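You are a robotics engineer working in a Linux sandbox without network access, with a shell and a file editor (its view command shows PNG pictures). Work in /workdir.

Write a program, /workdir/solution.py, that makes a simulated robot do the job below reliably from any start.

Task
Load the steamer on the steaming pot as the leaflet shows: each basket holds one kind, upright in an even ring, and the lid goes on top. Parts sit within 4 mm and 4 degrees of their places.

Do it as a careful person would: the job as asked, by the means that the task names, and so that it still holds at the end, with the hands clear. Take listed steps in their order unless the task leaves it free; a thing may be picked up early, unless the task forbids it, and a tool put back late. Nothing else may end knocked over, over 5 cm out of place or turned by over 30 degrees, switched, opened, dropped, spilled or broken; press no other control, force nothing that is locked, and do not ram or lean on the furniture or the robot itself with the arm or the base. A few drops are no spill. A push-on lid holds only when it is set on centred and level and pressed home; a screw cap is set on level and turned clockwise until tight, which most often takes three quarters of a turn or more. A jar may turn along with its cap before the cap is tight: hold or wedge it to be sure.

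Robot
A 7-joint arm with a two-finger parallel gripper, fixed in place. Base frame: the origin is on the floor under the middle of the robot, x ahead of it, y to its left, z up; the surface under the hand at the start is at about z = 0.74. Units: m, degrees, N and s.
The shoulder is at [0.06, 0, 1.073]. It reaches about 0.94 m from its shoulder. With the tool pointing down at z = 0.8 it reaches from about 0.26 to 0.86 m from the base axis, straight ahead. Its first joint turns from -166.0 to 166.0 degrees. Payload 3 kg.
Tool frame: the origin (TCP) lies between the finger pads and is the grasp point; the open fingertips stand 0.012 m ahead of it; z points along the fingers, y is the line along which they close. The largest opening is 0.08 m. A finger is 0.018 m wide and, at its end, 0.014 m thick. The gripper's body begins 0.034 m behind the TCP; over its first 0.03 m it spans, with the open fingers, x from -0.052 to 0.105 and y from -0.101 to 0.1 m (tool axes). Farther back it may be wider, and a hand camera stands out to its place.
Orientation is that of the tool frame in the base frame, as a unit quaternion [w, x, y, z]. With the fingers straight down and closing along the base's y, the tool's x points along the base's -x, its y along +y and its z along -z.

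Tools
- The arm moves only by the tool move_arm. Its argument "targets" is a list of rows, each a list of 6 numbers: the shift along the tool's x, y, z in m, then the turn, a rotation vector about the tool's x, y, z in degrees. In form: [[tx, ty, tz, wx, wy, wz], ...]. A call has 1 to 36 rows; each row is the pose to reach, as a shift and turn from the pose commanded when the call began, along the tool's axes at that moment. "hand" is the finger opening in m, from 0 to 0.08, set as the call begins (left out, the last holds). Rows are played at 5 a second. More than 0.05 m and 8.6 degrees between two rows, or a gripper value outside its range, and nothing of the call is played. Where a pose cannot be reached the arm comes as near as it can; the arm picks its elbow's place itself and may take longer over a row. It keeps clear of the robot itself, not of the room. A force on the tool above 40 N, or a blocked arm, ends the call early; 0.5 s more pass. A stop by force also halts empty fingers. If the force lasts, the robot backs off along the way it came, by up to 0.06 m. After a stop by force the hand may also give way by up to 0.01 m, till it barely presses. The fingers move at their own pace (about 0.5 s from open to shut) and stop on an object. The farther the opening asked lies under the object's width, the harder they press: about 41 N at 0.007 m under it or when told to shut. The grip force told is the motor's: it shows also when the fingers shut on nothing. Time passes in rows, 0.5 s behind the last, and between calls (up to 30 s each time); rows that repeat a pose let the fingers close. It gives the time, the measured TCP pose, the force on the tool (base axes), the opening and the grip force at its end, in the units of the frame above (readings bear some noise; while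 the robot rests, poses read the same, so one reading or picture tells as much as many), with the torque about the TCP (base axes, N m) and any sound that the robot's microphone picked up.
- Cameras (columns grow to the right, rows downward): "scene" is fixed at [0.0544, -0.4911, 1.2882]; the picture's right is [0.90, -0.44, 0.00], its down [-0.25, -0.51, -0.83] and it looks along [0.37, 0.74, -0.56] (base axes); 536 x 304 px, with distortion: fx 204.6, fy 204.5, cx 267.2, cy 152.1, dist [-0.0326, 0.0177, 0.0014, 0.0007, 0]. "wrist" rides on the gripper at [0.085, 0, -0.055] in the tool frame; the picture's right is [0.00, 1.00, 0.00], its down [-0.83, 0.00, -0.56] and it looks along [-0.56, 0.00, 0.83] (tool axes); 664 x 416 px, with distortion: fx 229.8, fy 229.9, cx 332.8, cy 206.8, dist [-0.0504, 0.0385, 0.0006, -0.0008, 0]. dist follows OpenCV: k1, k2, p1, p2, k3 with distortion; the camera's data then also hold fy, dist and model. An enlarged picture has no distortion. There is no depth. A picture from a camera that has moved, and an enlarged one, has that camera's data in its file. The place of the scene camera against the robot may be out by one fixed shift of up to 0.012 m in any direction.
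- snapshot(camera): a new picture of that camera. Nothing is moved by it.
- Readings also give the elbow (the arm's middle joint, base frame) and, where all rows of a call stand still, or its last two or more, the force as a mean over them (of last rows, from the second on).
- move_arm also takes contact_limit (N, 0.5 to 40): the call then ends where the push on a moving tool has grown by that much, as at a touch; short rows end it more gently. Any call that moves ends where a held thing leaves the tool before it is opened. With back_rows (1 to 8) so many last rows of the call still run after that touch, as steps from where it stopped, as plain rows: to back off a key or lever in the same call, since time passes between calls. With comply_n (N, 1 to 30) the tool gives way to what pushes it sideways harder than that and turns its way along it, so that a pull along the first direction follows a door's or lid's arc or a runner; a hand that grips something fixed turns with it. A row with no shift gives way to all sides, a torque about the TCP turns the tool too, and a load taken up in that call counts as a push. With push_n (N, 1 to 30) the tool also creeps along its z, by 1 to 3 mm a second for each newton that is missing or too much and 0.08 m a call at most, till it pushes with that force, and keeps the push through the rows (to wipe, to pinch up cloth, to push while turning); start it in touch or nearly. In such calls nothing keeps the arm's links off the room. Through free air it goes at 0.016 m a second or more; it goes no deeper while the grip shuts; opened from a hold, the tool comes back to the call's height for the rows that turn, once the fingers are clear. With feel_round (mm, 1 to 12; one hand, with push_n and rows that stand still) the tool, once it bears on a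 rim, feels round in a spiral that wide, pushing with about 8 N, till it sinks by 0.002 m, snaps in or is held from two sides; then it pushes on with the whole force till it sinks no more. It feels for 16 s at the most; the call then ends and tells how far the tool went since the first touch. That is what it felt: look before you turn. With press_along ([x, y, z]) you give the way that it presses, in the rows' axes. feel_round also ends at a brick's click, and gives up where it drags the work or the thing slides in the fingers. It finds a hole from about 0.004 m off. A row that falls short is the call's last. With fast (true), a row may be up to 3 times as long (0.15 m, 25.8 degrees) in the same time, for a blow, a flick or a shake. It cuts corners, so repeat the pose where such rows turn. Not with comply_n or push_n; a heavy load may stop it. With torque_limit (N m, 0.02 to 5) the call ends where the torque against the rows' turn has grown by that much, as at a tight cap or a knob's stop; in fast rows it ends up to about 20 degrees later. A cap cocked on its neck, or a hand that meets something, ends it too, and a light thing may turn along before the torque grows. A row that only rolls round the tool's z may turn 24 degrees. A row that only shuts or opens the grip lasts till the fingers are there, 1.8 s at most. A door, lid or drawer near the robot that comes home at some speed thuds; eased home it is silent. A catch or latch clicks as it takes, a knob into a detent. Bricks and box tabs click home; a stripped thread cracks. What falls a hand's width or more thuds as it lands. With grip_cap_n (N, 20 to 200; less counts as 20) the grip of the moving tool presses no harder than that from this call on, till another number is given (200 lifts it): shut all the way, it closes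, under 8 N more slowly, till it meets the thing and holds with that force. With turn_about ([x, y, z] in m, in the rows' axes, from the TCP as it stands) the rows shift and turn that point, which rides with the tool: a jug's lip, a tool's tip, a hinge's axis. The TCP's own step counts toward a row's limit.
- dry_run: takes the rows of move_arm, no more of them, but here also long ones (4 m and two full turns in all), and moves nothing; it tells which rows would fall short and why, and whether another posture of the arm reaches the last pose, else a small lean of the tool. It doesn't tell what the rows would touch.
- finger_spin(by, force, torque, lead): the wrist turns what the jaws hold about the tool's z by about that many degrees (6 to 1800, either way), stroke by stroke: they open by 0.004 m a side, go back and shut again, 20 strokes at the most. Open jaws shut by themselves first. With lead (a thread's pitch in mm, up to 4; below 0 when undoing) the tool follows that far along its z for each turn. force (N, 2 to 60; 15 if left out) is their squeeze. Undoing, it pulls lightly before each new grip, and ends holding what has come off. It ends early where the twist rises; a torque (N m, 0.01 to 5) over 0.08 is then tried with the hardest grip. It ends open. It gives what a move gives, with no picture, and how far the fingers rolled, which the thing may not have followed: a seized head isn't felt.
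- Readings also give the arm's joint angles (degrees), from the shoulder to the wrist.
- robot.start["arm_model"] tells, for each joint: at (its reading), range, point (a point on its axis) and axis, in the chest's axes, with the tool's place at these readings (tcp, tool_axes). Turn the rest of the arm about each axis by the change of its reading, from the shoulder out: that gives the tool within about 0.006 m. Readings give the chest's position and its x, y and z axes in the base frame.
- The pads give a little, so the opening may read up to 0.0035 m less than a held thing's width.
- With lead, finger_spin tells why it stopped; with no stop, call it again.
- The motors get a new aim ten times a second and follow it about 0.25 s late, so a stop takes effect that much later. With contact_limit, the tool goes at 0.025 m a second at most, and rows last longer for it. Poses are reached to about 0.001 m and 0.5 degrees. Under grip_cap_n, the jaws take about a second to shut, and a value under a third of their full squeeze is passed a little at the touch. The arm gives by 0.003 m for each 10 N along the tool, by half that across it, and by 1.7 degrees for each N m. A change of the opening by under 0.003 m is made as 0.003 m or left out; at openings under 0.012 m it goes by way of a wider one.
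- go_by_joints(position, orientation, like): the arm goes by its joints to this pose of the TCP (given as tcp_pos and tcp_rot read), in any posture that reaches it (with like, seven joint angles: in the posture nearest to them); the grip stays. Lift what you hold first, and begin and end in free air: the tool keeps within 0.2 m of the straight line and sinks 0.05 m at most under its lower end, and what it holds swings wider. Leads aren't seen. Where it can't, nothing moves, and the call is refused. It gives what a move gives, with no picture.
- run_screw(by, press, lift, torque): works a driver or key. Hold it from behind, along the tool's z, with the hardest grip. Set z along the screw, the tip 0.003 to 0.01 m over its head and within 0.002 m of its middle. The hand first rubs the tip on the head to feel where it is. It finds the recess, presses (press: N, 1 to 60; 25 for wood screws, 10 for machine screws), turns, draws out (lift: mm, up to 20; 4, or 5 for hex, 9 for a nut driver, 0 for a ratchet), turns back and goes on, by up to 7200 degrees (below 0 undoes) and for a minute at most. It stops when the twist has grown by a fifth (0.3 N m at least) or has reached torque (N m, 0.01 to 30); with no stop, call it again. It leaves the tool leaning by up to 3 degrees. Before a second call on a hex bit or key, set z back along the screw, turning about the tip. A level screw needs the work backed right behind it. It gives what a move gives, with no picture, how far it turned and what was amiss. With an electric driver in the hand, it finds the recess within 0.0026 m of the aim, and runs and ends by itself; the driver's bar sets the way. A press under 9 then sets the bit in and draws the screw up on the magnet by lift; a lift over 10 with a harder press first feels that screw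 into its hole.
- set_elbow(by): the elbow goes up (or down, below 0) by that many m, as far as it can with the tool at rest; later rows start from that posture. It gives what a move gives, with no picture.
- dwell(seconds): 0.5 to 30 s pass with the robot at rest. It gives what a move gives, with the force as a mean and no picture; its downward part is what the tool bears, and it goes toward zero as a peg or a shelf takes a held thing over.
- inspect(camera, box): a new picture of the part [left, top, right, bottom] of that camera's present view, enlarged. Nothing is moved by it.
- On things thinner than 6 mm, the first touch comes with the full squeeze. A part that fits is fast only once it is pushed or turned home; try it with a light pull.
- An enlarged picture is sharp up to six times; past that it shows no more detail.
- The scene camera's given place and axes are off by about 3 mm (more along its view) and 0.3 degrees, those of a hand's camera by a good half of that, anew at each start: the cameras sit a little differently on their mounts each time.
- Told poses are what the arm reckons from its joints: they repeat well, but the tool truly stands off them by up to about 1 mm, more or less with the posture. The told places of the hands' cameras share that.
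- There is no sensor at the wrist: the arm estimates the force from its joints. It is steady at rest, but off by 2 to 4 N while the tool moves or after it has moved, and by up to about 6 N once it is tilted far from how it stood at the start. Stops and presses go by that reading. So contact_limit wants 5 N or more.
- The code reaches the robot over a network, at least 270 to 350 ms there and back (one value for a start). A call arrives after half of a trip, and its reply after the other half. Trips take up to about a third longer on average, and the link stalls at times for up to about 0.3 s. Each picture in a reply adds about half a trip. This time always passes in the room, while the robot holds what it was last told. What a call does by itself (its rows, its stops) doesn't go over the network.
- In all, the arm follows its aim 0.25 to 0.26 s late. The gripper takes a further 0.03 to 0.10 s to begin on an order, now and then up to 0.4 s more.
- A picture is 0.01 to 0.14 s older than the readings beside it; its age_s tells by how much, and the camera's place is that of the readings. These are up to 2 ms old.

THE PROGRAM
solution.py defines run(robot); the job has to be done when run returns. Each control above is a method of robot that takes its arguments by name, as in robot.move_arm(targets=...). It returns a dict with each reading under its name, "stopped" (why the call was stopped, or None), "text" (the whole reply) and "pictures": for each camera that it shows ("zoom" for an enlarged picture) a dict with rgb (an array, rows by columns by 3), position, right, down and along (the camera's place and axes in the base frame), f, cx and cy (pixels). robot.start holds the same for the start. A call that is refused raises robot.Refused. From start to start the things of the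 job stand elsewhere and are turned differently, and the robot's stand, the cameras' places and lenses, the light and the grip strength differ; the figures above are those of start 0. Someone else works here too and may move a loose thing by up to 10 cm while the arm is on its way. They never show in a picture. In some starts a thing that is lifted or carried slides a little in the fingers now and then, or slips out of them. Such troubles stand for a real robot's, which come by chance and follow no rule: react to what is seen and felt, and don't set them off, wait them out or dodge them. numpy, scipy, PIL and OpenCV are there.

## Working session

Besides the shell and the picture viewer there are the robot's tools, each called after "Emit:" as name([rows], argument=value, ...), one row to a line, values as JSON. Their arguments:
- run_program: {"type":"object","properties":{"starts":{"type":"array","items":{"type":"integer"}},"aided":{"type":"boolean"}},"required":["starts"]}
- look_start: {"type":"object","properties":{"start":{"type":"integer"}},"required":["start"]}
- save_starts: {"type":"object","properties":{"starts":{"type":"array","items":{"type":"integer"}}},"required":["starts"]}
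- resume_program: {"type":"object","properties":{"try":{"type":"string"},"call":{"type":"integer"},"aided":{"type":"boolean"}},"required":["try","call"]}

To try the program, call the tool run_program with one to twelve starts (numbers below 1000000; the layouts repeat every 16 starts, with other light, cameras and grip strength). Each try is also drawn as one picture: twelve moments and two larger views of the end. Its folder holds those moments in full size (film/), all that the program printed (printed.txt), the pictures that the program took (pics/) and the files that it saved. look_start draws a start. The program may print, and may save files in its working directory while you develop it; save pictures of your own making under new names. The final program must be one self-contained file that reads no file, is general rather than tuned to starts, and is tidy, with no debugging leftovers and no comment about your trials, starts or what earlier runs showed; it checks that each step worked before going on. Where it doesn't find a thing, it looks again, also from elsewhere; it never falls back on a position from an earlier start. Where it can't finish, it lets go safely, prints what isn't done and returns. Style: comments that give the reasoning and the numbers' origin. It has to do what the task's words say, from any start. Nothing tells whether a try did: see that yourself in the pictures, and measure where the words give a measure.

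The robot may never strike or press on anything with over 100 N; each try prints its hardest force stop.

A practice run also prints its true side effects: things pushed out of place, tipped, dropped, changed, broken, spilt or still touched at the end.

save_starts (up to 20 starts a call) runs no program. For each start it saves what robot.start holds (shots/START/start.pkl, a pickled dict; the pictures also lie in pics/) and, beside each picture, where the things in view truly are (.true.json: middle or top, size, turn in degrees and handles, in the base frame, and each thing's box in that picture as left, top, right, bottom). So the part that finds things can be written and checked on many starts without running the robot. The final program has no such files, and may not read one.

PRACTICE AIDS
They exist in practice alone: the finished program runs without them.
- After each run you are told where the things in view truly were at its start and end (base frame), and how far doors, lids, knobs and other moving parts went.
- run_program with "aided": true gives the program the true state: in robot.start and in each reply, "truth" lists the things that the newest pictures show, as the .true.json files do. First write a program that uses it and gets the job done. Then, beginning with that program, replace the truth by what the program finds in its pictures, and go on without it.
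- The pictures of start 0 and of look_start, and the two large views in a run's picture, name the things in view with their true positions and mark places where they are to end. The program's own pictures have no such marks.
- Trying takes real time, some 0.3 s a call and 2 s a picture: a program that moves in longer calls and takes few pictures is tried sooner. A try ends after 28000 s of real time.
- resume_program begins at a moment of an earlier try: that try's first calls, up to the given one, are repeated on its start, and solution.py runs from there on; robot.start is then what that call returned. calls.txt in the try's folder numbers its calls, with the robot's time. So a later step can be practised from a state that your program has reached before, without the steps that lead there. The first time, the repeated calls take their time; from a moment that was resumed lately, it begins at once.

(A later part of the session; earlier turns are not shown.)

```bash
cd /workdir && ls && wc -l src/* && cat src/p1_head.py src/p2_arm.py
```

```text
pics
runs
shots
solution.py
src
start0
work
  321 src/p1_head.py
  173 src/p2_arm.py
  355 src/p3_see.py
  290 src/p4_scene.py
  616 src/p5_job.py
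 1755 total
"""Load the bamboo steamer on the steaming pot as its leaflet shows.

The leaflet's steps: a basket on the pot, 4 white buns, a basket, 4 green dumplings, a basket,
5 yellow dumplings, the lid.

All parts are solids of revolution, so one method measures them all: edges in the wrist camera's
pictures are planes that touch the part, and the part's pose is fitted to these planes.  Each part
is measured before it is gripped, again in the hand just above its place, and again once it is
let go; what does not sit right is taken up and set again.

Lengths are in m and angles in degrees.  A tool pose is [x, y, z, yaw, pitch, roll]: all angles
zero is fingers down with the camera on the -x side, and a positive pitch raises the camera.
"""
import contextlib
import itertools
from dataclasses import dataclass, replace
from functools import lru_cache, partial

import cv2
import numpy as np
from scipy.optimize import linear_sum_assignment
from scipy.spatial import cKDTree
from scipy.spatial.transform import Rotation
from scipy.stats import qmc

MM = 0.001
UP = np.array([0.0, 0.0, 1.0])


class Setback(Exception):
    """A step did not work out; the job looks again and goes on from what it then sees."""


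# ---------------------------------------------------------------------------------------------
# The parts
# ---------------------------------------------------------------------------------------------

@dataclass(frozen=True)
class Colour:
    """A material's (log red/green, log blue/green), which runs along a line as the light varies."""
    start: tuple
    end: tuple
    spread: float
    darkest: float = 0.0    # least log brightness; it tells neutral things from black ones

    def likeness(self, seen):
        """From 0 to 1, for samples of (log brightness, log red/green, log blue/green)."""
        line = np.subtract(self.end, self.start)
        off = seen[..., 1:] - self.start
        off = off - np.clip(off @ line / (line @ line), 0, 1)[..., None] * line
        like = 1 / (1 + ((off ** 2).sum(axis=-1) / self.spread ** 2) ** 2)
        return np.nan_to_num(like * np.clip((seen[..., 0] - self.darkest) / 0.3, 0, 1))


# Colours as the wrist camera shows them once its cast is taken out against the blue table top.
TABLE_HUE = (-0.19, 0.18)
TABLE = Colour((-0.15, 0.14), (-0.28, 0.27), 0.06)
SLATE = Colour((-0.02, 0.04), (-0.07, 0.09), 0.05)
STEEL = Colour((-0.02, 0.05), (0.05, 0.0), 0.08, darkest=4.0)
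DOUGH = Colour((-0.02, 0.02), (0.08, -0.12), 0.08, darkest=3.3)
BAMBOO = Colour((0.14, -0.26), (0.36, -0.60), 0.10)
FILLING = Colour((0.14, -0.52), (0.32, -0.33), 0.10)


@dataclass(frozen=True, eq=False)
class Kind:
    """Shape and colour of a part, which is a solid of revolution about its axis."""
    name: str
    colour: Colour
    radius: float
    height: float
    solid: np.ndarray       # rings (inner and outer radius, bottom, top) that the hand must avoid
    outline: tuple = ()     # a dumpling's convex pieces, as (radius, height) nodes
    rims: tuple = ()        # circles (radius, height, +1 for an outer edge or -1 for an inner one)
    waist: float = 0.0      # height of a dumpling's widest part
    grip: float = 0.0       # opening that holds a dumpling with about 2 N; other parts get it all
    tipping: float = 0.0    # tilt from which a dumpling still rights itself, by its outline


def mm(*rows):
    return np.array(rows, float) * MM


# Sizes are measured on enlarged pictures of the parts.  Soft food keeps a dent from 7 N on; the
# grips press with a third of that, which is still several times a dumpling's weight.
BUN = (mm((15.6, 0), (19.4, 3.2), (21, 8.3), (20.1, 15.4), (17.2, 20.5), (11.6, 25.7), (5.7, 28.6)),
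       mm((5.6, 29), (4, 32)))
WHITE = Kind("white bun", DOUGH, 21 * MM, 32 * MM, mm((0, 21, 0, 21), (0, 13, 0, 32)),
             outline=BUN, waist=11 * MM, grip=37 * MM, tipping=72)
GREEN = Kind("green dumpling", Colour((-0.29, -0.55), (-0.24, -0.90), 0.15), 19 * MM, 29 * MM,
             WHITE.solid * 19 / 21, outline=tuple(piece * 19 / 21 for piece in BUN),
             waist=10.5 * MM, grip=34 * MM, tipping=72)
YELLOW = Kind("yellow dumpling", Colour((0.15, -0.70), (0.26, -1.35), 0.10), 15.5 * MM, 31 * MM,
              mm((0, 15.5, 0, 31)),
              outline=(mm((12.3, 0), (15.1, 4), (15.6, 12.5), (15.1, 17.7), (13.8, 23)),
                       mm((14, 22.8), (15.6, 27.9), (0, 31))),
              waist=12 * MM, grip=28 * MM, tipping=32)
POT = Kind("pot", STEEL, 82 * MM, 60 * MM, mm((0, 76, 0, 60), (0, 82, 54, 60)),
           rims=((81.6 * MM, 59.5 * MM, 1),))
BASKET = Kind("basket", BAMBOO, 79 * MM, 56 * MM, mm((73, 79, 0, 56), (0, 79, 0, 12)),
              rims=((72.8 * MM, 56 * MM, -1), (79 * MM, 56 * MM, 1)))
LID = Kind("lid", BAMBOO, 81 * MM, 58 * MM, mm((0, 81, 0, 26), (0, 55, 0, 34), (0, 14, 0, 58)),
           rims=((80.5 * MM, 22 * MM, 1),))
DUMPLINGS = (WHITE, GREEN, YELLOW)

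FOOT_DEPTH = 8 * MM         # the foot ring of a basket or the lid sinks this far into its seat
BASKET_FLOOR = 12 * MM      # top of the slats over the basket's foot
BASKET_INNER = 73 * MM
SLAT_PITCH = 14 * MM
HANDLE_HEIGHT = 42 * MM
HANDLE_HALF_LENGTH = 22 * MM
SLATE_THICKNESS = 10 * MM
TABLE_HEIGHT = 0.74         # as told; the pot's rim gives the exact figure
UPRIGHT = 12.0              # a dumpling on level ground either stands or leans far more than this

# From the leaflet's drawings, scaled by the basket's width: the slats run along the pot's handle
# bars, and piece i of n stands 41 mm from the middle, (i + 1/2) / n of a turn from the slats.
LAYERS = ((WHITE, 4), (GREEN, 4), (YELLOW, 5))
RING_RADIUS = 41 * MM


@dataclass(eq=False)
class Thing:
    """A part and where it is: the middle of its underside, its axis and its slats' direction."""
    kind: Kind
    foot: np.ndarray
    axis: np.ndarray
    turn: float = 0.0
    score: float = 1.0      # how plainly it showed in the survey

    def at(self, height):
        return self.foot + height * self.axis

    @property
    def middle(self):
        return self.at(0.45 * self.kind.height)

    @property
    def tilt(self):
        return angle_between(self.axis, UP)

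    def extent(self, direction):
        """How far a dumpling reaches from its foot along a unit direction."""
        return support(np.vstack(self.kind.outline), direction @ self.axis)

    def circle(self, radius, height, count):
        """Points of a circle about the axis, and the outward direction at each."""
        first, second = across(self.axis)
        outward = heading(np.arange(count) * 360 / count)[:, :2] @ [first, second]
        return self.at(height) + radius * outward, outward

    def nudged(self, change):
        """The same part, shifted by three numbers and tipped about its middle by two more."""
        first, second = across(self.axis)
        axis = unit(self.axis + change[3] * first + change[4] * second)
        return replace(self, axis=axis, foot=self.middle + change[:3] - 0.45 * self.kind.height * axis)

    def distance(self, points):
        """How far points lie from the part; below zero inside it."""
        height = (points - self.foot) @ self.axis
        radius = np.linalg.norm(points - self.foot - height[..., None] * self.axis, axis=-1)
        return np.min([beyond(np.maximum(radius - outer, inner - radius if inner else -1),
                              np.maximum(height - top, bottom - height))
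                       for inner, outer, bottom, top in self.kind.solid], axis=0)

    def hull(self, margin=0.0):
        """Points round the part's outside."""
        return np.vstack([self.circle(outer + margin, height, 24)[0]
                          for _, outer, bottom, top in self.kind.solid
                          for height in (bottom, top + margin)])

    def moved(self, shift=0.0, rotation=np.eye(3)):
        """The same part after the rigid motion p -> rotation p + shift."""
        return replace(self, foot=rotation @ self.foot + shift, axis=rotation @ self.axis)


# ---------------------------------------------------------------------------------------------
# Geometry
# ---------------------------------------------------------------------------------------------

DOWN = np.diag([-1.0, 1.0, -1.0])
SHOULDER = np.array([0.06, 0.0, 1.073])


def unit(v):
    return v / np.linalg.norm(v, axis=-1, keepdims=True)


def heading(degrees):
    """Level unit vector(s) at that angle from the base's x."""
    a = np.radians(degrees)
    return np.stack([np.cos(a), np.sin(a), np.zeros_like(a)], axis=-1)


def bearing(v):
    return np.degrees(np.arctan2(v[1], v[0]))


def azimuth(point):
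    return bearing(point[:3] - SHOULDER)


def wrap(degrees, period=360.0):
    return (degrees + period / 2) % period - period / 2


def apart(a, b):
    """Level distance between two points."""
    return float(np.hypot(a[0] - b[0], a[1] - b[1]))


def angle_between(a, b):
    return float(np.degrees(np.arccos(np.clip(a @ b, -1.0, 1.0))))


def across(axis):
    """Two unit vectors at right angles to the axis and to each other."""
    first = unit(np.cross(axis, np.eye(3)[np.argmin(np.abs(axis))]))
    return first, np.cross(axis, first)


def beyond(*excesses):
    """Distance from a box, given how far a point lies past it along each of its axes."""
    return (np.sqrt(sum(np.maximum(excess, 0) ** 2 for excess in excesses))
            + np.minimum(np.max(excesses, axis=0), 0))


def support(outline, cosine):
    """Reach of a convex solid of revolution along directions with that cosine to its axis."""
    cosine = np.asarray(cosine)[..., None]
    sine = np.sqrt(np.maximum(1.0 - cosine ** 2, 0.0))
    return (outline[:, 0] * sine + outline[:, 1] * cosine).max(axis=-1)


def axes_of(pose):
    """Tool axes (as columns) of one pose or of an array of poses."""
    return Rotation.from_euler("ZYX", np.asarray(pose)[..., 3:], degrees=True).as_matrix() @ DOWN


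def make_pose(position, yaw, pitch=0.0, roll=0.0):
    return np.array([*position, yaw, pitch, roll], float)


def pose_from(position, axes, near_yaw):
    yaw, pitch, roll = Rotation.from_matrix(axes @ DOWN).as_euler("ZYX", degrees=True)
    return make_pose(position, near_yaw + wrap(yaw - near_yaw), pitch, roll)


def shifted(pose, shift):
    return pose + np.r_[shift, 0.0, 0.0, 0.0]


def backed(pose, distance):
    return shifted(pose, -distance * axes_of(pose)[:, 2])


def into_tool(thing, pose):
    axes = axes_of(pose)
    return replace(thing.moved(-axes.T @ pose[:3], axes.T), turn=thing.turn - pose[3])


def out_of_tool(thing, pose):
    return replace(thing.moved(pose[:3], axes_of(pose)), turn=thing.turn + pose[3])


def leeway(x, y, z, axes=np.eye(3)):
    """Three spans, given in mm, as vectors along these axes."""
    return mm(x, y, z)[:, None] * axes.T


def spread_points(count, dimensions):
    """Evenly scattered points in the cube from -1 to 1, the first of them its middle."""
    points = 2 * qmc.Halton(dimensions, scramble=False).random(count) - 1
    points[0] = 0.0
    return points


def search(score, centre, spans, count=600, rounds=4):
    """The best of ever narrower scatters about a centre; score takes all trials at once."""
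    centre, spans = np.array(centre, float), np.array(spans, float)
    scatter = spread_points(count, len(centre))
    for _ in range(rounds):
        trials = centre + spans * scatter
        centre = trials[np.argmax(score(trials))]
        spans = spans * min(0.5, 3 * count ** (-1 / len(centre)))
    return centre


def least_squares(residuals, start, scale, rounds=12):
    """Gauss-Newton with Cauchy weights, so that stray edges count for little.

    residuals(x) gives the measured misfits (softened beyond scale) and the prior ones (not
    softened, in units of their spread).  Gives the best x and its cost.
    """
    def both(x):
        measured, prior = residuals(x)
        return np.r_[measured / scale, prior], len(measured)

    def cost(r, n):
        return np.log1p(r[:n] ** 2).sum() + (r[n:] ** 2).sum()

    x = np.array(start, float)
    r, n = both(x)
    for _ in range(rounds):
        weight = np.r_[1 / (1 + r[:n] ** 2), np.ones(len(r) - n)]
        slope = np.stack([(both(x + 1e-5 * e)[0] - r) / 1e-5 for e in np.eye(len(x))], axis=1)
        normal = slope.T @ (weight[:, None] * slope)
        step = -np.linalg.solve(normal + 1e-4 * np.diag(np.diag(normal)) + 1e-6 * np.eye(len(x)),
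                                slope.T @ (weight * r))
        for share in (1.5, 1.0, 0.4, 0.1):
            trial = both(x + share * step)[0]
            if cost(trial, n) < cost(r, n):
                break
        gain = cost(r, n) - cost(trial, n)
        if gain > 0:
            x, r = x + share * step, trial
        if gain < 0.01:
            break
    return x, cost(r, n)


# ---------------------------------------------------------------------------------------------
# The arm
# ---------------------------------------------------------------------------------------------

# Joint 7 lets the tool's yaw run from 111 degrees under the arm's azimuth to 217 over it; the
# elbow's swing uses up to 20 of these.
YAW_RANGE = (-92.0, 198.0)
# The wrist's middle lies 0.207 m behind the TCP and 0.088 m toward the elbow.  Its distance from
# the shoulder runs from 0.20 m (arm folded) to 0.719 m (arm stretched).
WRIST_BACK, WRIST_SIDE = 0.207, 0.088
WRIST_REACH = (0.215, 0.712)


def yaws_at(position, yaw, period=360.0):
    """The values of that yaw, give or take whole periods, that joint 7 allows at a position."""
    first = azimuth(position) + YAW_RANGE[0]
    return np.arange(first + (yaw - first) % period, azimuth(position) + YAW_RANGE[1], period)


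def block(x, y, z, spacing):
    """Points over the faces of a box with these ranges, all in mm."""
    sides = [np.linspace(low, high, int(np.ceil((high - low) / spacing)) + 1) for low, high in (x, y, z)]
    points = np.stack(np.meshgrid(*sides), axis=-1).reshape(-1, 3)
    return points[((points == points.min(axis=0)) | (points == points.max(axis=0))).any(axis=1)] * MM


def hand_pieces(opening):
    """Points over the hand in tool axes, from the task's figures and from pictures of it."""
    tip = block((-9.5, 9.5), (0, 14), (-5, 12), 7)
    root = block((-10.5, 10.5), (0, 14), (-35, -5), 7)
    root[:, 1] += np.interp(root[:, 2], mm(-21, -5), mm(12, 0))     # it bends outward
    fingers = [(piece + [0, opening / 2, 0]) * [1, side, 1] for piece in (tip, root) for side in (-1, 1)]
    neck = np.vstack([Thing(POT, np.zeros(3), UP).circle(50 * MM, z, 12)[0]
                      for z in mm(-110, -140, -170, -200, -230, -260)])
    return [*fingers, block((-21, 21), (-103, 103), (-100, -35), 14),
            block((-53, -25), (-25, 25), (-90, -40), 14),
            block((25, 112), (-20, 20), (-85, -42), 14), neck]


@lru_cache(maxsize=64)
def hand_points(opening):
    return np.vstack(hand_pieces(opening))


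def subdivide(poses, step, turn):
    """Poses along the straight legs between the given ones, without the first."""
    path = []
    for a, b in zip(poses, poses[1:]):
        change = np.abs(b - a)
        count = max(np.linalg.norm(change[:3]) / step, change[3:].sum() / turn)
        count = int(np.ceil(count - 1e-6))
        path += [a + (b - a) * (i + 1) / count for i in range(count)]
    return path


class Arm:
    """Moves the tool along poses and knows which poses the joints allow."""

    def __init__(self, robot):
        self.robot = robot
        self.model = {key: np.array(value) for key, value in robot.start["arm_model"].items()}
        self.chest = np.array(robot.start["chest position"])
        self.note(robot.start, 0.0)

    def note(self, reading, near_yaw=None):
        """Keep a reading.  Each move is reckoned from the measured pose, so errors do not add up."""
        w, x, y, z = reading["tcp_rot"]
        self.pose = pose_from(reading["tcp_pos"], Rotation.from_quat([x, y, z, w]).as_matrix(),
                              self.pose[3] if near_yaw is None else near_yaw)
        self.reading, self.opening = reading, reading["finger_gap"]

    @property
    def holding(self):
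        """Fingers that stop at a set opening press only if something is there; fingers told to
        shut press anyway, but a basket's wall keeps them 5 mm apart."""
        return self.reading["grip_force"] > 0.5 and self.opening > 2.5 * MM

    def follow(self, poses, step=0.035, **options):
        """Go through the poses, by that step in each row.  Gives why a call stopped, or None."""
        path = subdivide([self.pose, *poses], step, 7.0) or [self.pose]
        alarms = 0
        while path:
            # 22 rows of 7 degrees keep each row's rotation vector short of the wrap at 180.
            rows, start = np.array(path[:22]), self.pose
            axes = axes_of(start)
            turns = Rotation.from_matrix(axes.T @ axes_of(rows)).as_rotvec(degrees=True)
            targets = np.c_[(rows[:, :3] - start[:3]) @ axes, turns]
            self.note(self.robot.move_arm(targets=targets.tolist(), **options))
            # Poses are reached to 1 mm and 0.5 degrees, and a long way adds up to 1 per cent.
            errors = np.linalg.norm((rows - self.pose) / [MM, MM, MM, 0.5, 0.5, 0.5], axis=1)
            stopped = self.reading["stopped"]
            if stopped and "left the tool" in stopped and self.holding and alarms < 3:
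                # A grip as light as a dumpling's can seem lost for a moment.
                alarms += 1
                path = subdivide([self.pose, *path[errors.argmin():]], step, 7.0) or [self.pose]
            elif stopped or errors[-1] > 4 + 10 * np.linalg.norm(targets[-1, :3]) + len(rows) / 10:
                return stopped or "it fell short"
            else:
                path = path[len(rows):]
        return None

    def swing(self, pose):
        """Go to a pose in free air by the joints, which also brings the elbow back up."""
        x, y, z, w = Rotation.from_matrix(axes_of(pose)).as_quat()
        self.note(self.robot.go_by_joints(position=pose[:3].tolist(), orientation=[w, x, y, z],
                                          like=self.joints_for(pose).tolist()), pose[3])
        if self.reading["stopped"]:
            raise Setback(f"the arm stopped: {self.reading['stopped']}")

    def hand(self, opening):
        self.note(self.robot.move_arm(targets=[[0.0] * 6], hand=float(np.clip(opening, 0.0, 0.08))))

    def raise_elbow(self):
        """Turns about the base leave the elbow swung out; bring it back up before work."""
        if abs(self.reading["joint angles"][2]) > 30:
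            self.note(self.robot.set_elbow(by=0.1))

    def forward(self, joints):
        """TCP, tool axes, and each joint's point and axis, at these joint angles."""
        model = self.model
        turns = Rotation.from_rotvec(model["axis"] * (joints - model["at"])[:, None],
                                     degrees=True).as_matrix()
        rotation, shift = np.eye(3), self.chest
        points, axes = [], []
        for turn, point, axis in zip(turns, model["point"], model["axis"]):
            points.append(rotation @ point + shift)
            axes.append(rotation @ axis)
            rotation = rotation @ turn
            shift = points[-1] - rotation @ point
        return (rotation @ model["tcp"] + shift, rotation @ model["tool_axes"].T,
                np.array(points), np.array(axes))

    def joints_for(self, pose):
        """Joint angles with the elbow up that bring the tool to that pose, or as near as can be."""
        goal = axes_of(pose)
        facing = azimuth(pose[:3] - WRIST_BACK * goal[:, 2])
        joints = np.array([facing, 15.0, 0.0, 120.0, 0.0, 45.0, facing - pose[3]])
        mobility = np.array([1.0, 1.0, 0.15, 1.0, 1.0, 1.0, 1.0])     # the elbow swings last
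        for _ in range(25):
            tcp, axes, points, joint_axes = self.forward(joints)
            error = np.r_[pose[:3] - tcp, 0.3 * Rotation.from_matrix(goal @ axes.T).as_rotvec()]
            if np.abs(error).max() < 0.5 * MM:
                break
            slope = np.vstack([np.cross(joint_axes, tcp - points).T, 0.3 * joint_axes.T]) * mobility
            step = mobility * (slope.T @ np.linalg.solve(slope @ slope.T + 2e-4 * np.eye(6), error))
            joints = joints + np.degrees(step) * min(1.0, 0.5 / np.abs(step).max())
        return joints

    def posture(self, pose):
        """The joints' points at that pose, or None where it is out of reach."""
        if np.linalg.norm(backed(pose, WRIST_BACK)[:3] - SHOULDER) > WRIST_REACH[1] + WRIST_SIDE:
            return None
        joints, limits = self.joints_for(pose), self.model["range"]
        tcp, _, points, _ = self.forward(joints)
        free = np.minimum(joints - limits[:, 0], limits[:, 1] - joints)
        allowed = (np.linalg.norm(tcp - pose[:3]) < 1 * MM
                   and WRIST_REACH[0] < np.linalg.norm(points[5] - SHOULDER) < WRIST_REACH[1]
                   and free[3] > 1.5 and np.delete(free, 3).min() > 8 and abs(joints[4]) < 110)
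        return points if allowed else None


def within_reach(pose):
    """The pose, shifted toward or away from the base just enough for an easy reach."""
    outward = heading(azimuth(pose))
    finger = axes_of(pose)[:, 2]
    wrist = pose[:3] - WRIST_BACK * finger - WRIST_SIDE * unit(outward - (outward @ finger) * finger)
    rise, out = wrist[2] - SHOULDER[2], (wrist - SHOULDER) @ outward
    # However high the wrist is, it stays 0.22 m out, so that the hand clears the upper arm.
    nearest = max(np.sqrt(max((WRIST_REACH[0] + 0.03) ** 2 - rise ** 2, 0.0)), 0.22)
    farthest = np.sqrt(max((WRIST_REACH[1] - 0.015) ** 2 - rise ** 2, 0.0))
    return shifted(pose, outward * (np.clip(out, nearest, farthest) - out))
```

```bash
cd /workdir && cat src/p3_see.py
```

```text
# ---------------------------------------------------------------------------------------------
# Measuring parts in pictures
# ---------------------------------------------------------------------------------------------

def log_colours(rgb):
    """(log brightness, log red/green, log blue/green); adding 8 keeps the grain of black quiet."""
    smooth = cv2.GaussianBlur(np.asarray(rgb, np.float32), (0, 0), 0.7) + 8
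    logs = np.log(smooth)
    return np.dstack([np.log(smooth.mean(axis=2)), logs[..., 0] - logs[..., 1],
                      logs[..., 2] - logs[..., 1]])


def look_up(image, pixels):
    """Interpolated values at (column, row) places of any array shape; NaN outside the image."""
    flat = np.clip(pixels.reshape(-1, 2), -9, 9999).astype(np.float32)
    grid = np.pad(flat, ((0, -len(flat) % 1024), (0, 0))).reshape(-1, 1024, 2)
    values = cv2.remap(image, grid, None, cv2.INTER_LINEAR, borderValue=(np.nan,) * 3)
    return values.reshape(-1, *image.shape[2:])[:len(flat)].reshape(*pixels.shape[:-1],
                                                                    *image.shape[2:])


class Picture:
    """A picture of the wrist camera, with the place from which it was taken."""

    def __init__(self, data, pose):
        self.pose = pose
        self.colours = log_colours(data["rgb"])
        self.told_origin = np.array(data["position"], float)
        left, _, right = np.linalg.svd([data["right"], data["down"], data["along"]])
        self.told_axes = left @ right
        self.origin, self.axes = self.told_origin, self.told_axes
        self.focal = np.array([data["f"], data.get("fy", data["f"])])
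        self.centre = np.array([data["cx"], data["cy"]])
        self.lens = data.get("dist", np.zeros(5))

    def remount(self, mount):
        """Allow for the camera sitting off its told place: a shift and a turn in tool axes."""
        tool = axes_of(self.pose)
        self.origin = self.told_origin + tool @ mount[:3]
        self.axes = self.told_axes @ Rotation.from_rotvec(tool @ mount[3:]).as_matrix().T

    def project(self, points):
        local = (points - self.origin) @ self.axes.T
        flat = np.clip(local[..., :2] / np.maximum(local[..., 2:], 1e-4), -3, 3)
        k1, k2, p1, p2, k3 = self.lens
        x, y = flat[..., 0], flat[..., 1]
        r2 = np.minimum(x * x + y * y, 3.5)         # a little more than in the picture's corners
        gain = 1 + r2 * (k1 + r2 * (k2 + r2 * k3))
        bent = np.stack([x * gain + 2 * p1 * x * y + p2 * (r2 + 2 * x * x),
                         y * gain + 2 * p2 * x * y + p1 * (r2 + 2 * y * y)], axis=-1)
        return self.centre + self.focal * bent

    def sample(self, points):
        return look_up(self.colours, self.project(points))

    def covered_by(self, hulls):
        """The pixels that convex bodies cover; each is given by points round it."""
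        mask = np.zeros(self.colours.shape[:2], np.uint8)
        for points in hulls:
            cv2.fillConvexPoly(mask, cv2.convexHull(self.project(points).astype(np.int32)), 1)
        return mask

    def blank(self, hulls, margin=0):
        """Leave out what these bodies cover, and so many pixels round it."""
        hidden = cv2.dilate(self.covered_by(hulls), np.ones((2 * margin + 1,) * 2))
        self.colours[hidden > 0] = np.nan


def edge_strength(colour, face, beyond):
    """Contrast from a face of that colour to what lies beyond.  Rims and buns face the light, so
    only a fall in brightness counts."""
    change = np.nan_to_num(face - beyond)
    change[..., 0] = 0.5 * np.maximum(change[..., 0], 0)
    return np.linalg.norm(change, axis=-1) * colour.likeness(face)


def find_edges(picture, colour, starts, directions, length):
    """Up to three edges along each line that runs out from a face of that colour.

    Gives their places, for the lines that have any; a line's best edge fills its unused slots.
    """
    if not len(starts):
        return np.zeros((0, 3, 3)), np.zeros(0, bool)
    along = np.arange(0, length, 0.25 * MM)
    points = starts[:, None] + along[:, None] * directions[:, None]
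    seen = picture.sample(points)
    strength = edge_strength(colour, seen[:, :-5], seen[:, 5:])
    strength = cv2.GaussianBlur(strength, (5, 1), 1.0)
    peaks = np.where(strength == cv2.dilate(strength, np.ones((1, 7))), strength, 0)
    peaks[:, [0, -1]] = 0
    order = np.argsort(-peaks, axis=1)[:, :3]
    heights = np.take_along_axis(peaks, order, axis=1)
    # The grain alone gives strengths of up to 0.03.
    order = np.where(heights > np.maximum(0.04, 0.35 * heights[:, :1]), order, order[:, :1])
    found = heights[:, 0] > 0.04
    places = starts[:, None] + (along[order] + 0.625 * MM)[..., None] * directions[:, None]
    return places[found], found


def nearest(misfits):
    """For each line, the misfit of the edge that suits best."""
    return np.take_along_axis(misfits, np.abs(misfits).argmin(axis=1)[:, None], axis=1)[:, 0]


class Silhouette:
    """The edges round a dumpling in one picture, on a plane that faces the camera."""
    LINES = 72
    NORMALS = heading(np.arange(0, 360, 3.0))[:, :2].T
    RING = heading(np.arange(0, 360, 10.0))[:, :2]

    def __init__(self, picture, guess):
        self.origin = picture.origin
        self.distance = np.linalg.norm(guess.middle - self.origin)
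        self.sight = unit(guess.middle - self.origin)
        self.plane = np.array(across(self.sight))
        outward = heading(np.arange(self.LINES) * 360 / self.LINES)[:, :2] @ self.plane
        radius = guess.kind.radius
        outward = outward[np.isfinite(picture.sample(guess.middle + radius * outward)[:, 0])]
        self.lines = max(len(outward), self.LINES // 3)
        places, _ = find_edges(picture, guess.kind.colour, guess.middle + 0.25 * radius * outward,
                               outward, 1.1 * radius + 10 * MM)
        self.reach = self.flatten(places) @ self.NORMALS

    def flatten(self, points):
        rays = points - self.origin
        return rays @ self.plane.T * (self.distance / (rays @ self.sight))[..., None]

    def misfits(self, thing):
        """How far outside the dumpling's outline the edges lie."""
        ring = self.RING @ across(thing.axis)
        gaps = []
        for piece in thing.kind.outline:
            points = thing.foot + piece[:, 1, None, None] * thing.axis + piece[:, 0, None, None] * ring
            outline = (self.flatten(points.reshape(-1, 3)) @ self.NORMALS).max(axis=0)
            gaps.append((self.reach - outline).max(axis=-1))
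        return nearest(np.min(gaps, axis=0))


class Rim:
    """The edges along one circle of the pot, a basket or the lid in one picture."""
    LINES = 120

    def __init__(self, picture, guess, rim, width):
        self.picture, self.rim = picture, rim
        points, outward, normals = self.lines_of(picture, guess, rim, self.LINES)
        shown = np.isfinite(picture.sample(points)[:, 0])
        points, outward, normals = points[shown], outward[shown], normals[shown]
        self.lines = max(len(points), self.LINES // 5)
        places, found = find_edges(picture, guess.kind.colour, points - width * normals, normals,
                                   2 * width)
        self.rays = (places - picture.origin) @ picture.axes.T
        self.shortening = np.abs((outward * normals).sum(axis=1))[found, None]

    @staticmethod
    def lines_of(picture, thing, rim, count):
        """Points of the circle, and the directions off its face as the camera sees them."""
        radius, height, side = rim
        points, outward = thing.circle(radius, height, count)
        normals = unit(np.cross(np.cross(thing.axis, outward), points - picture.origin))
        return points, outward, side * normals * np.sign((normals * outward).sum(axis=1))[:, None]

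    def misfits(self, thing):
        """How far outside the circle the edges lie, square to the line of sight."""
        radius, height, _ = self.rim
        rays = self.rays @ self.picture.axes
        start = self.picture.origin - thing.at(height)
        hits = start - rays * ((start @ thing.axis) / (rays @ thing.axis))[..., None]
        return nearest((np.linalg.norm(hits, axis=-1) - radius) * self.shortening)


def fit(edge_sets, guess, prior, scale):
    """The pose that suits the edges and the prior misfits best, and its cost."""
    def residuals(change):
        thing = guess.nudged(change)
        return np.concatenate([edges.misfits(thing) for edges in edge_sets]), prior(thing)

    change, cost = least_squares(residuals, np.zeros(5), scale)
    return guess.nudged(change), cost


def agreement(edge_sets, thing):
    """The share of lines with an edge within 1 mm of where the part has it, in the worst view."""
    return min((np.abs(edges.misfits(thing)) < 1 * MM).sum() / edges.lines for edges in edge_sets)


def near(guess, spans, tip):
    """Prior misfits for a pose within about that leeway and that many degrees of a guess."""
    measure = np.linalg.inv(spans)
    return lambda thing: np.r_[(thing.middle - guess.middle) @ measure,
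                               (thing.axis - guess.axis) / np.radians(tip)]


def fit_dumpling(pictures, guess, prior):
    """Follow a dumpling from a guess that is out by up to half its radius."""
    thing = guess
    for scale in (3 * MM, 1.2 * MM, 0.5 * MM):
        edge_sets = [Silhouette(picture, thing) for picture in pictures]
        thing, _ = fit(edge_sets, thing, prior, scale)
    return thing, agreement(edge_sets, thing)


def centred(pictures, guess, spans):
    """The guess, shifted within that leeway to where the dumpling's colour ends all round it."""
    kind = guess.kind

    def score(shares):
        middles, total = guess.middle + shares @ spans, 0.0
        for picture in pictures:
            out = kind.radius * Silhouette.RING[::2] @ across(unit(guess.middle - picture.origin))
            outside = picture.sample(middles[:, None] + 1.4 * out)
            strength = [edge_strength(kind.colour, picture.sample(middles[:, None] + share * out), outside)
                        for share in (0.55, 0.8)]
            total = total + np.minimum(strength, 0.3).mean(axis=(0, 2))
        return total

    return guess.moved(search(score, np.zeros(3), np.ones(3), rounds=2) @ spans)


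def wrong_way_up(pictures, thing):
    """The open dumpling's outline is nearly the same both ways up, but its filling shows on top."""
    if thing.kind is not YELLOW:
        return 0.0
    wrong = 0.0
    for picture in pictures:
        facing = unit(picture.origin - thing.middle) @ thing.axis
        height, colour = (28 * MM, FILLING) if facing > 0 else (0.0, YELLOW.colour)
        like = colour.likeness(picture.sample(thing.circle(6 * MM, height, 12)[0])).mean()
        wrong += np.clip(2 * abs(facing), 0, 1) * (1 - like)
    return wrong


def find_dumpling(pictures, guess):
    """A dumpling's pose in two or more pictures, whichever way it lies."""
    standing = Thing(guess.kind, guess.middle - 0.45 * guess.kind.height * UP, UP)
    standing, loosely = centred(pictures, standing, leeway(18, 18, 8)), leeway(10, 10, 10)
    standing, _ = fit_dumpling(pictures, standing, near(standing, loosely, 0.3))
    edge_sets = [Silhouette(picture, standing) for picture in pictures]

    def cost(thing, scale):
        misfits = np.concatenate([edges.misfits(thing) for edges in edge_sets])
        return np.log1p((misfits / scale) ** 2).mean() + 0.5 * wrong_way_up(pictures, thing)

    heights, turns = spread_points(200, 2).T
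    axes = heading(180 * turns) * np.sqrt(1 - heights ** 2)[:, None] + heights[:, None] * UP
    trials = [Thing(guess.kind, standing.middle - 0.45 * guess.kind.height * axis, axis)
              for axis in axes]
    starts = []
    for trial in sorted(trials, key=lambda thing: cost(thing, 1.5 * MM)):
        if len(starts) < 5 and all(angle_between(trial.axis, s.axis) > 35 for s in starts):
            starts.append(trial)
    fits = [fit(edge_sets, start, near(start, loosely, 60), 0.7 * MM)[0] for start in starts]
    best = min(fits, key=lambda thing: cost(thing, 0.5 * MM))
    if best.tilt < UPRIGHT or cost(standing, 0.5 * MM) < cost(best, 0.5 * MM) + 0.05:
        return standing, agreement(edge_sets, standing)
    return fit_dumpling(pictures, best, near(best, loosely, 60))


def find_round(pictures, guess, spans, tip):
    """The pose of the pot, a basket or the lid, within that leeway and that tip of a guess."""
    kind = guess.kind
    lines = [(picture, *Rim.lines_of(picture, guess, rim, 40))
             for picture in pictures for rim in kind.rims]
    tips = np.array(across(guess.axis))

    def score(changes):
        # The same small motions as in nudged, for all trials at once.
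        turns = np.cross(guess.axis, changes[:, 3:] @ tips)[:, None]
        total = 0.0
        for picture, points, _, normals in lines:
            moved = points + changes[:, None, :3] @ spans + np.cross(turns, points - guess.middle)
            strength = edge_strength(kind.colour, picture.sample(moved - 1.5 * MM * normals),
                                     picture.sample(moved + 1.5 * MM * normals))
            total = total + np.minimum(strength, 0.25).mean(axis=1)
        return total

    change = search(score, np.zeros(5), [1, 1, 1, *np.radians([tip, tip])], 2500)
    thing = guess.nudged(np.r_[change[:3] @ spans, change[3:]])
    for width, scale in ((4 * MM, 1 * MM), (2.5 * MM, 0.4 * MM)):
        edge_sets = [Rim(picture, thing, rim, width) for picture in pictures for rim in kind.rims]
        thing, _ = fit(edge_sets, thing, near(guess, spans / 4, tip / 4), scale)
    return thing, agreement(edge_sets, thing)


def slat_direction(pictures, basket):
    """The bearing of a basket's slats (either way along them), and how plainly they show."""
    grid = np.mgrid[-56:57, -56:57].reshape(2, -1).T * MM
    grid = grid[np.linalg.norm(grid, axis=1) < 56 * MM]
    level = unit(np.eye(3)[:2] - basket.axis[:2, None] * basket.axis)
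    points = basket.at(BASKET_FLOOR) + grid @ level
    views = []
    for picture in pictures:
        rays = picture.origin - points
        at_rim = points + rays * ((BASKET.height - BASKET_FLOOR) / (rays @ basket.axis))[:, None]
        brightness = picture.sample(points)[:, 0]
        seen = np.isfinite(brightness) & (
            np.linalg.norm(at_rim - basket.at(BASKET.height), axis=1) < BASKET_INNER - 3 * MM)
        if seen.any():
            views.append((grid[seen], brightness[seen] - brightness[seen].mean()))

    def stripes(turns):
        waves = 2j * np.pi / SLAT_PITCH * heading(turns[:, 0] + 90)[:, :2].T
        return sum((np.abs(shade @ np.exp(where @ waves)) + np.abs(shade @ np.exp(2 * where @ waves)))
                   / len(grid) for where, shade in views) + 0 * turns[:, 0]

    turn = search(stripes, [0.0], [90.0], count=64, rounds=3)
    return turn[0], stripes(turn[None])[0] / len(pictures)


def handle_direction(pictures, pot):
    """The bearing of the pot's handle bars: each is a U whose legs stand out square to it."""
    legs = [(side * HANDLE_HALF_LENGTH, out) for side in (-1, 1) for out in mm(88, 91, 94, 97)]
    legs = np.array(legs + [(-x, -y) for x, y in legs])

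    def on_steel(turns):
        along, out = heading(turns), heading(turns + 90)
        points = pot.at(HANDLE_HEIGHT) + legs[:, :1] * along + legs[:, 1:] * out
        total = 0.0
        for picture in pictures:
            for side in (-1, 1):        # the bars are 6.5 mm thick
                strength = edge_strength(STEEL, picture.sample(points + side * 2.2 * MM * along),
                                         picture.sample(points + side * 4.4 * MM * along))
                total = total + np.minimum(strength, 0.3).mean(axis=1)
        return total

    return search(on_steel, [0.0], [90.0], count=512, rounds=2)[0]


def calibrate(pictures, pot):
    """The camera's error on its mount and the pot's place, from views of its rim from all sides.

    The mount is out by about 1.7 mm and 0.17 degrees, and the table is within about 2 mm of its
    told height.  The edges of one picture share the arm's own error, so the priors weigh more
    than these spreads alone would make them.
    """
    mount = np.zeros(6)
    for picture in pictures:
        picture.remount(mount)
    edge_sets = [Rim(picture, find_round([picture], pot, leeway(15, 15, 4), 0.2)[0], POT.rims[0], 3 * MM)
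                 for picture in pictures]

    def residuals(x):
        for picture in pictures:
            picture.remount(x[3:])
        thing = pot.moved(x[:3])
        prior = np.r_[(thing.foot[2] - TABLE_HEIGHT) / (2 * MM), x[3:6] / (1.7 * MM),
                      x[6:] / np.radians(0.17)]
        return np.concatenate([edges.misfits(thing) for edges in edge_sets]), 3 * prior

    x = np.zeros(9)
    for scale in (3 * MM, 0.6 * MM):
        x, _ = least_squares(residuals, x, scale, rounds=25)
    residuals(x)
    return x[3:], pot.moved(x[:3]), agreement(edge_sets, pot.moved(x[:3]))
```

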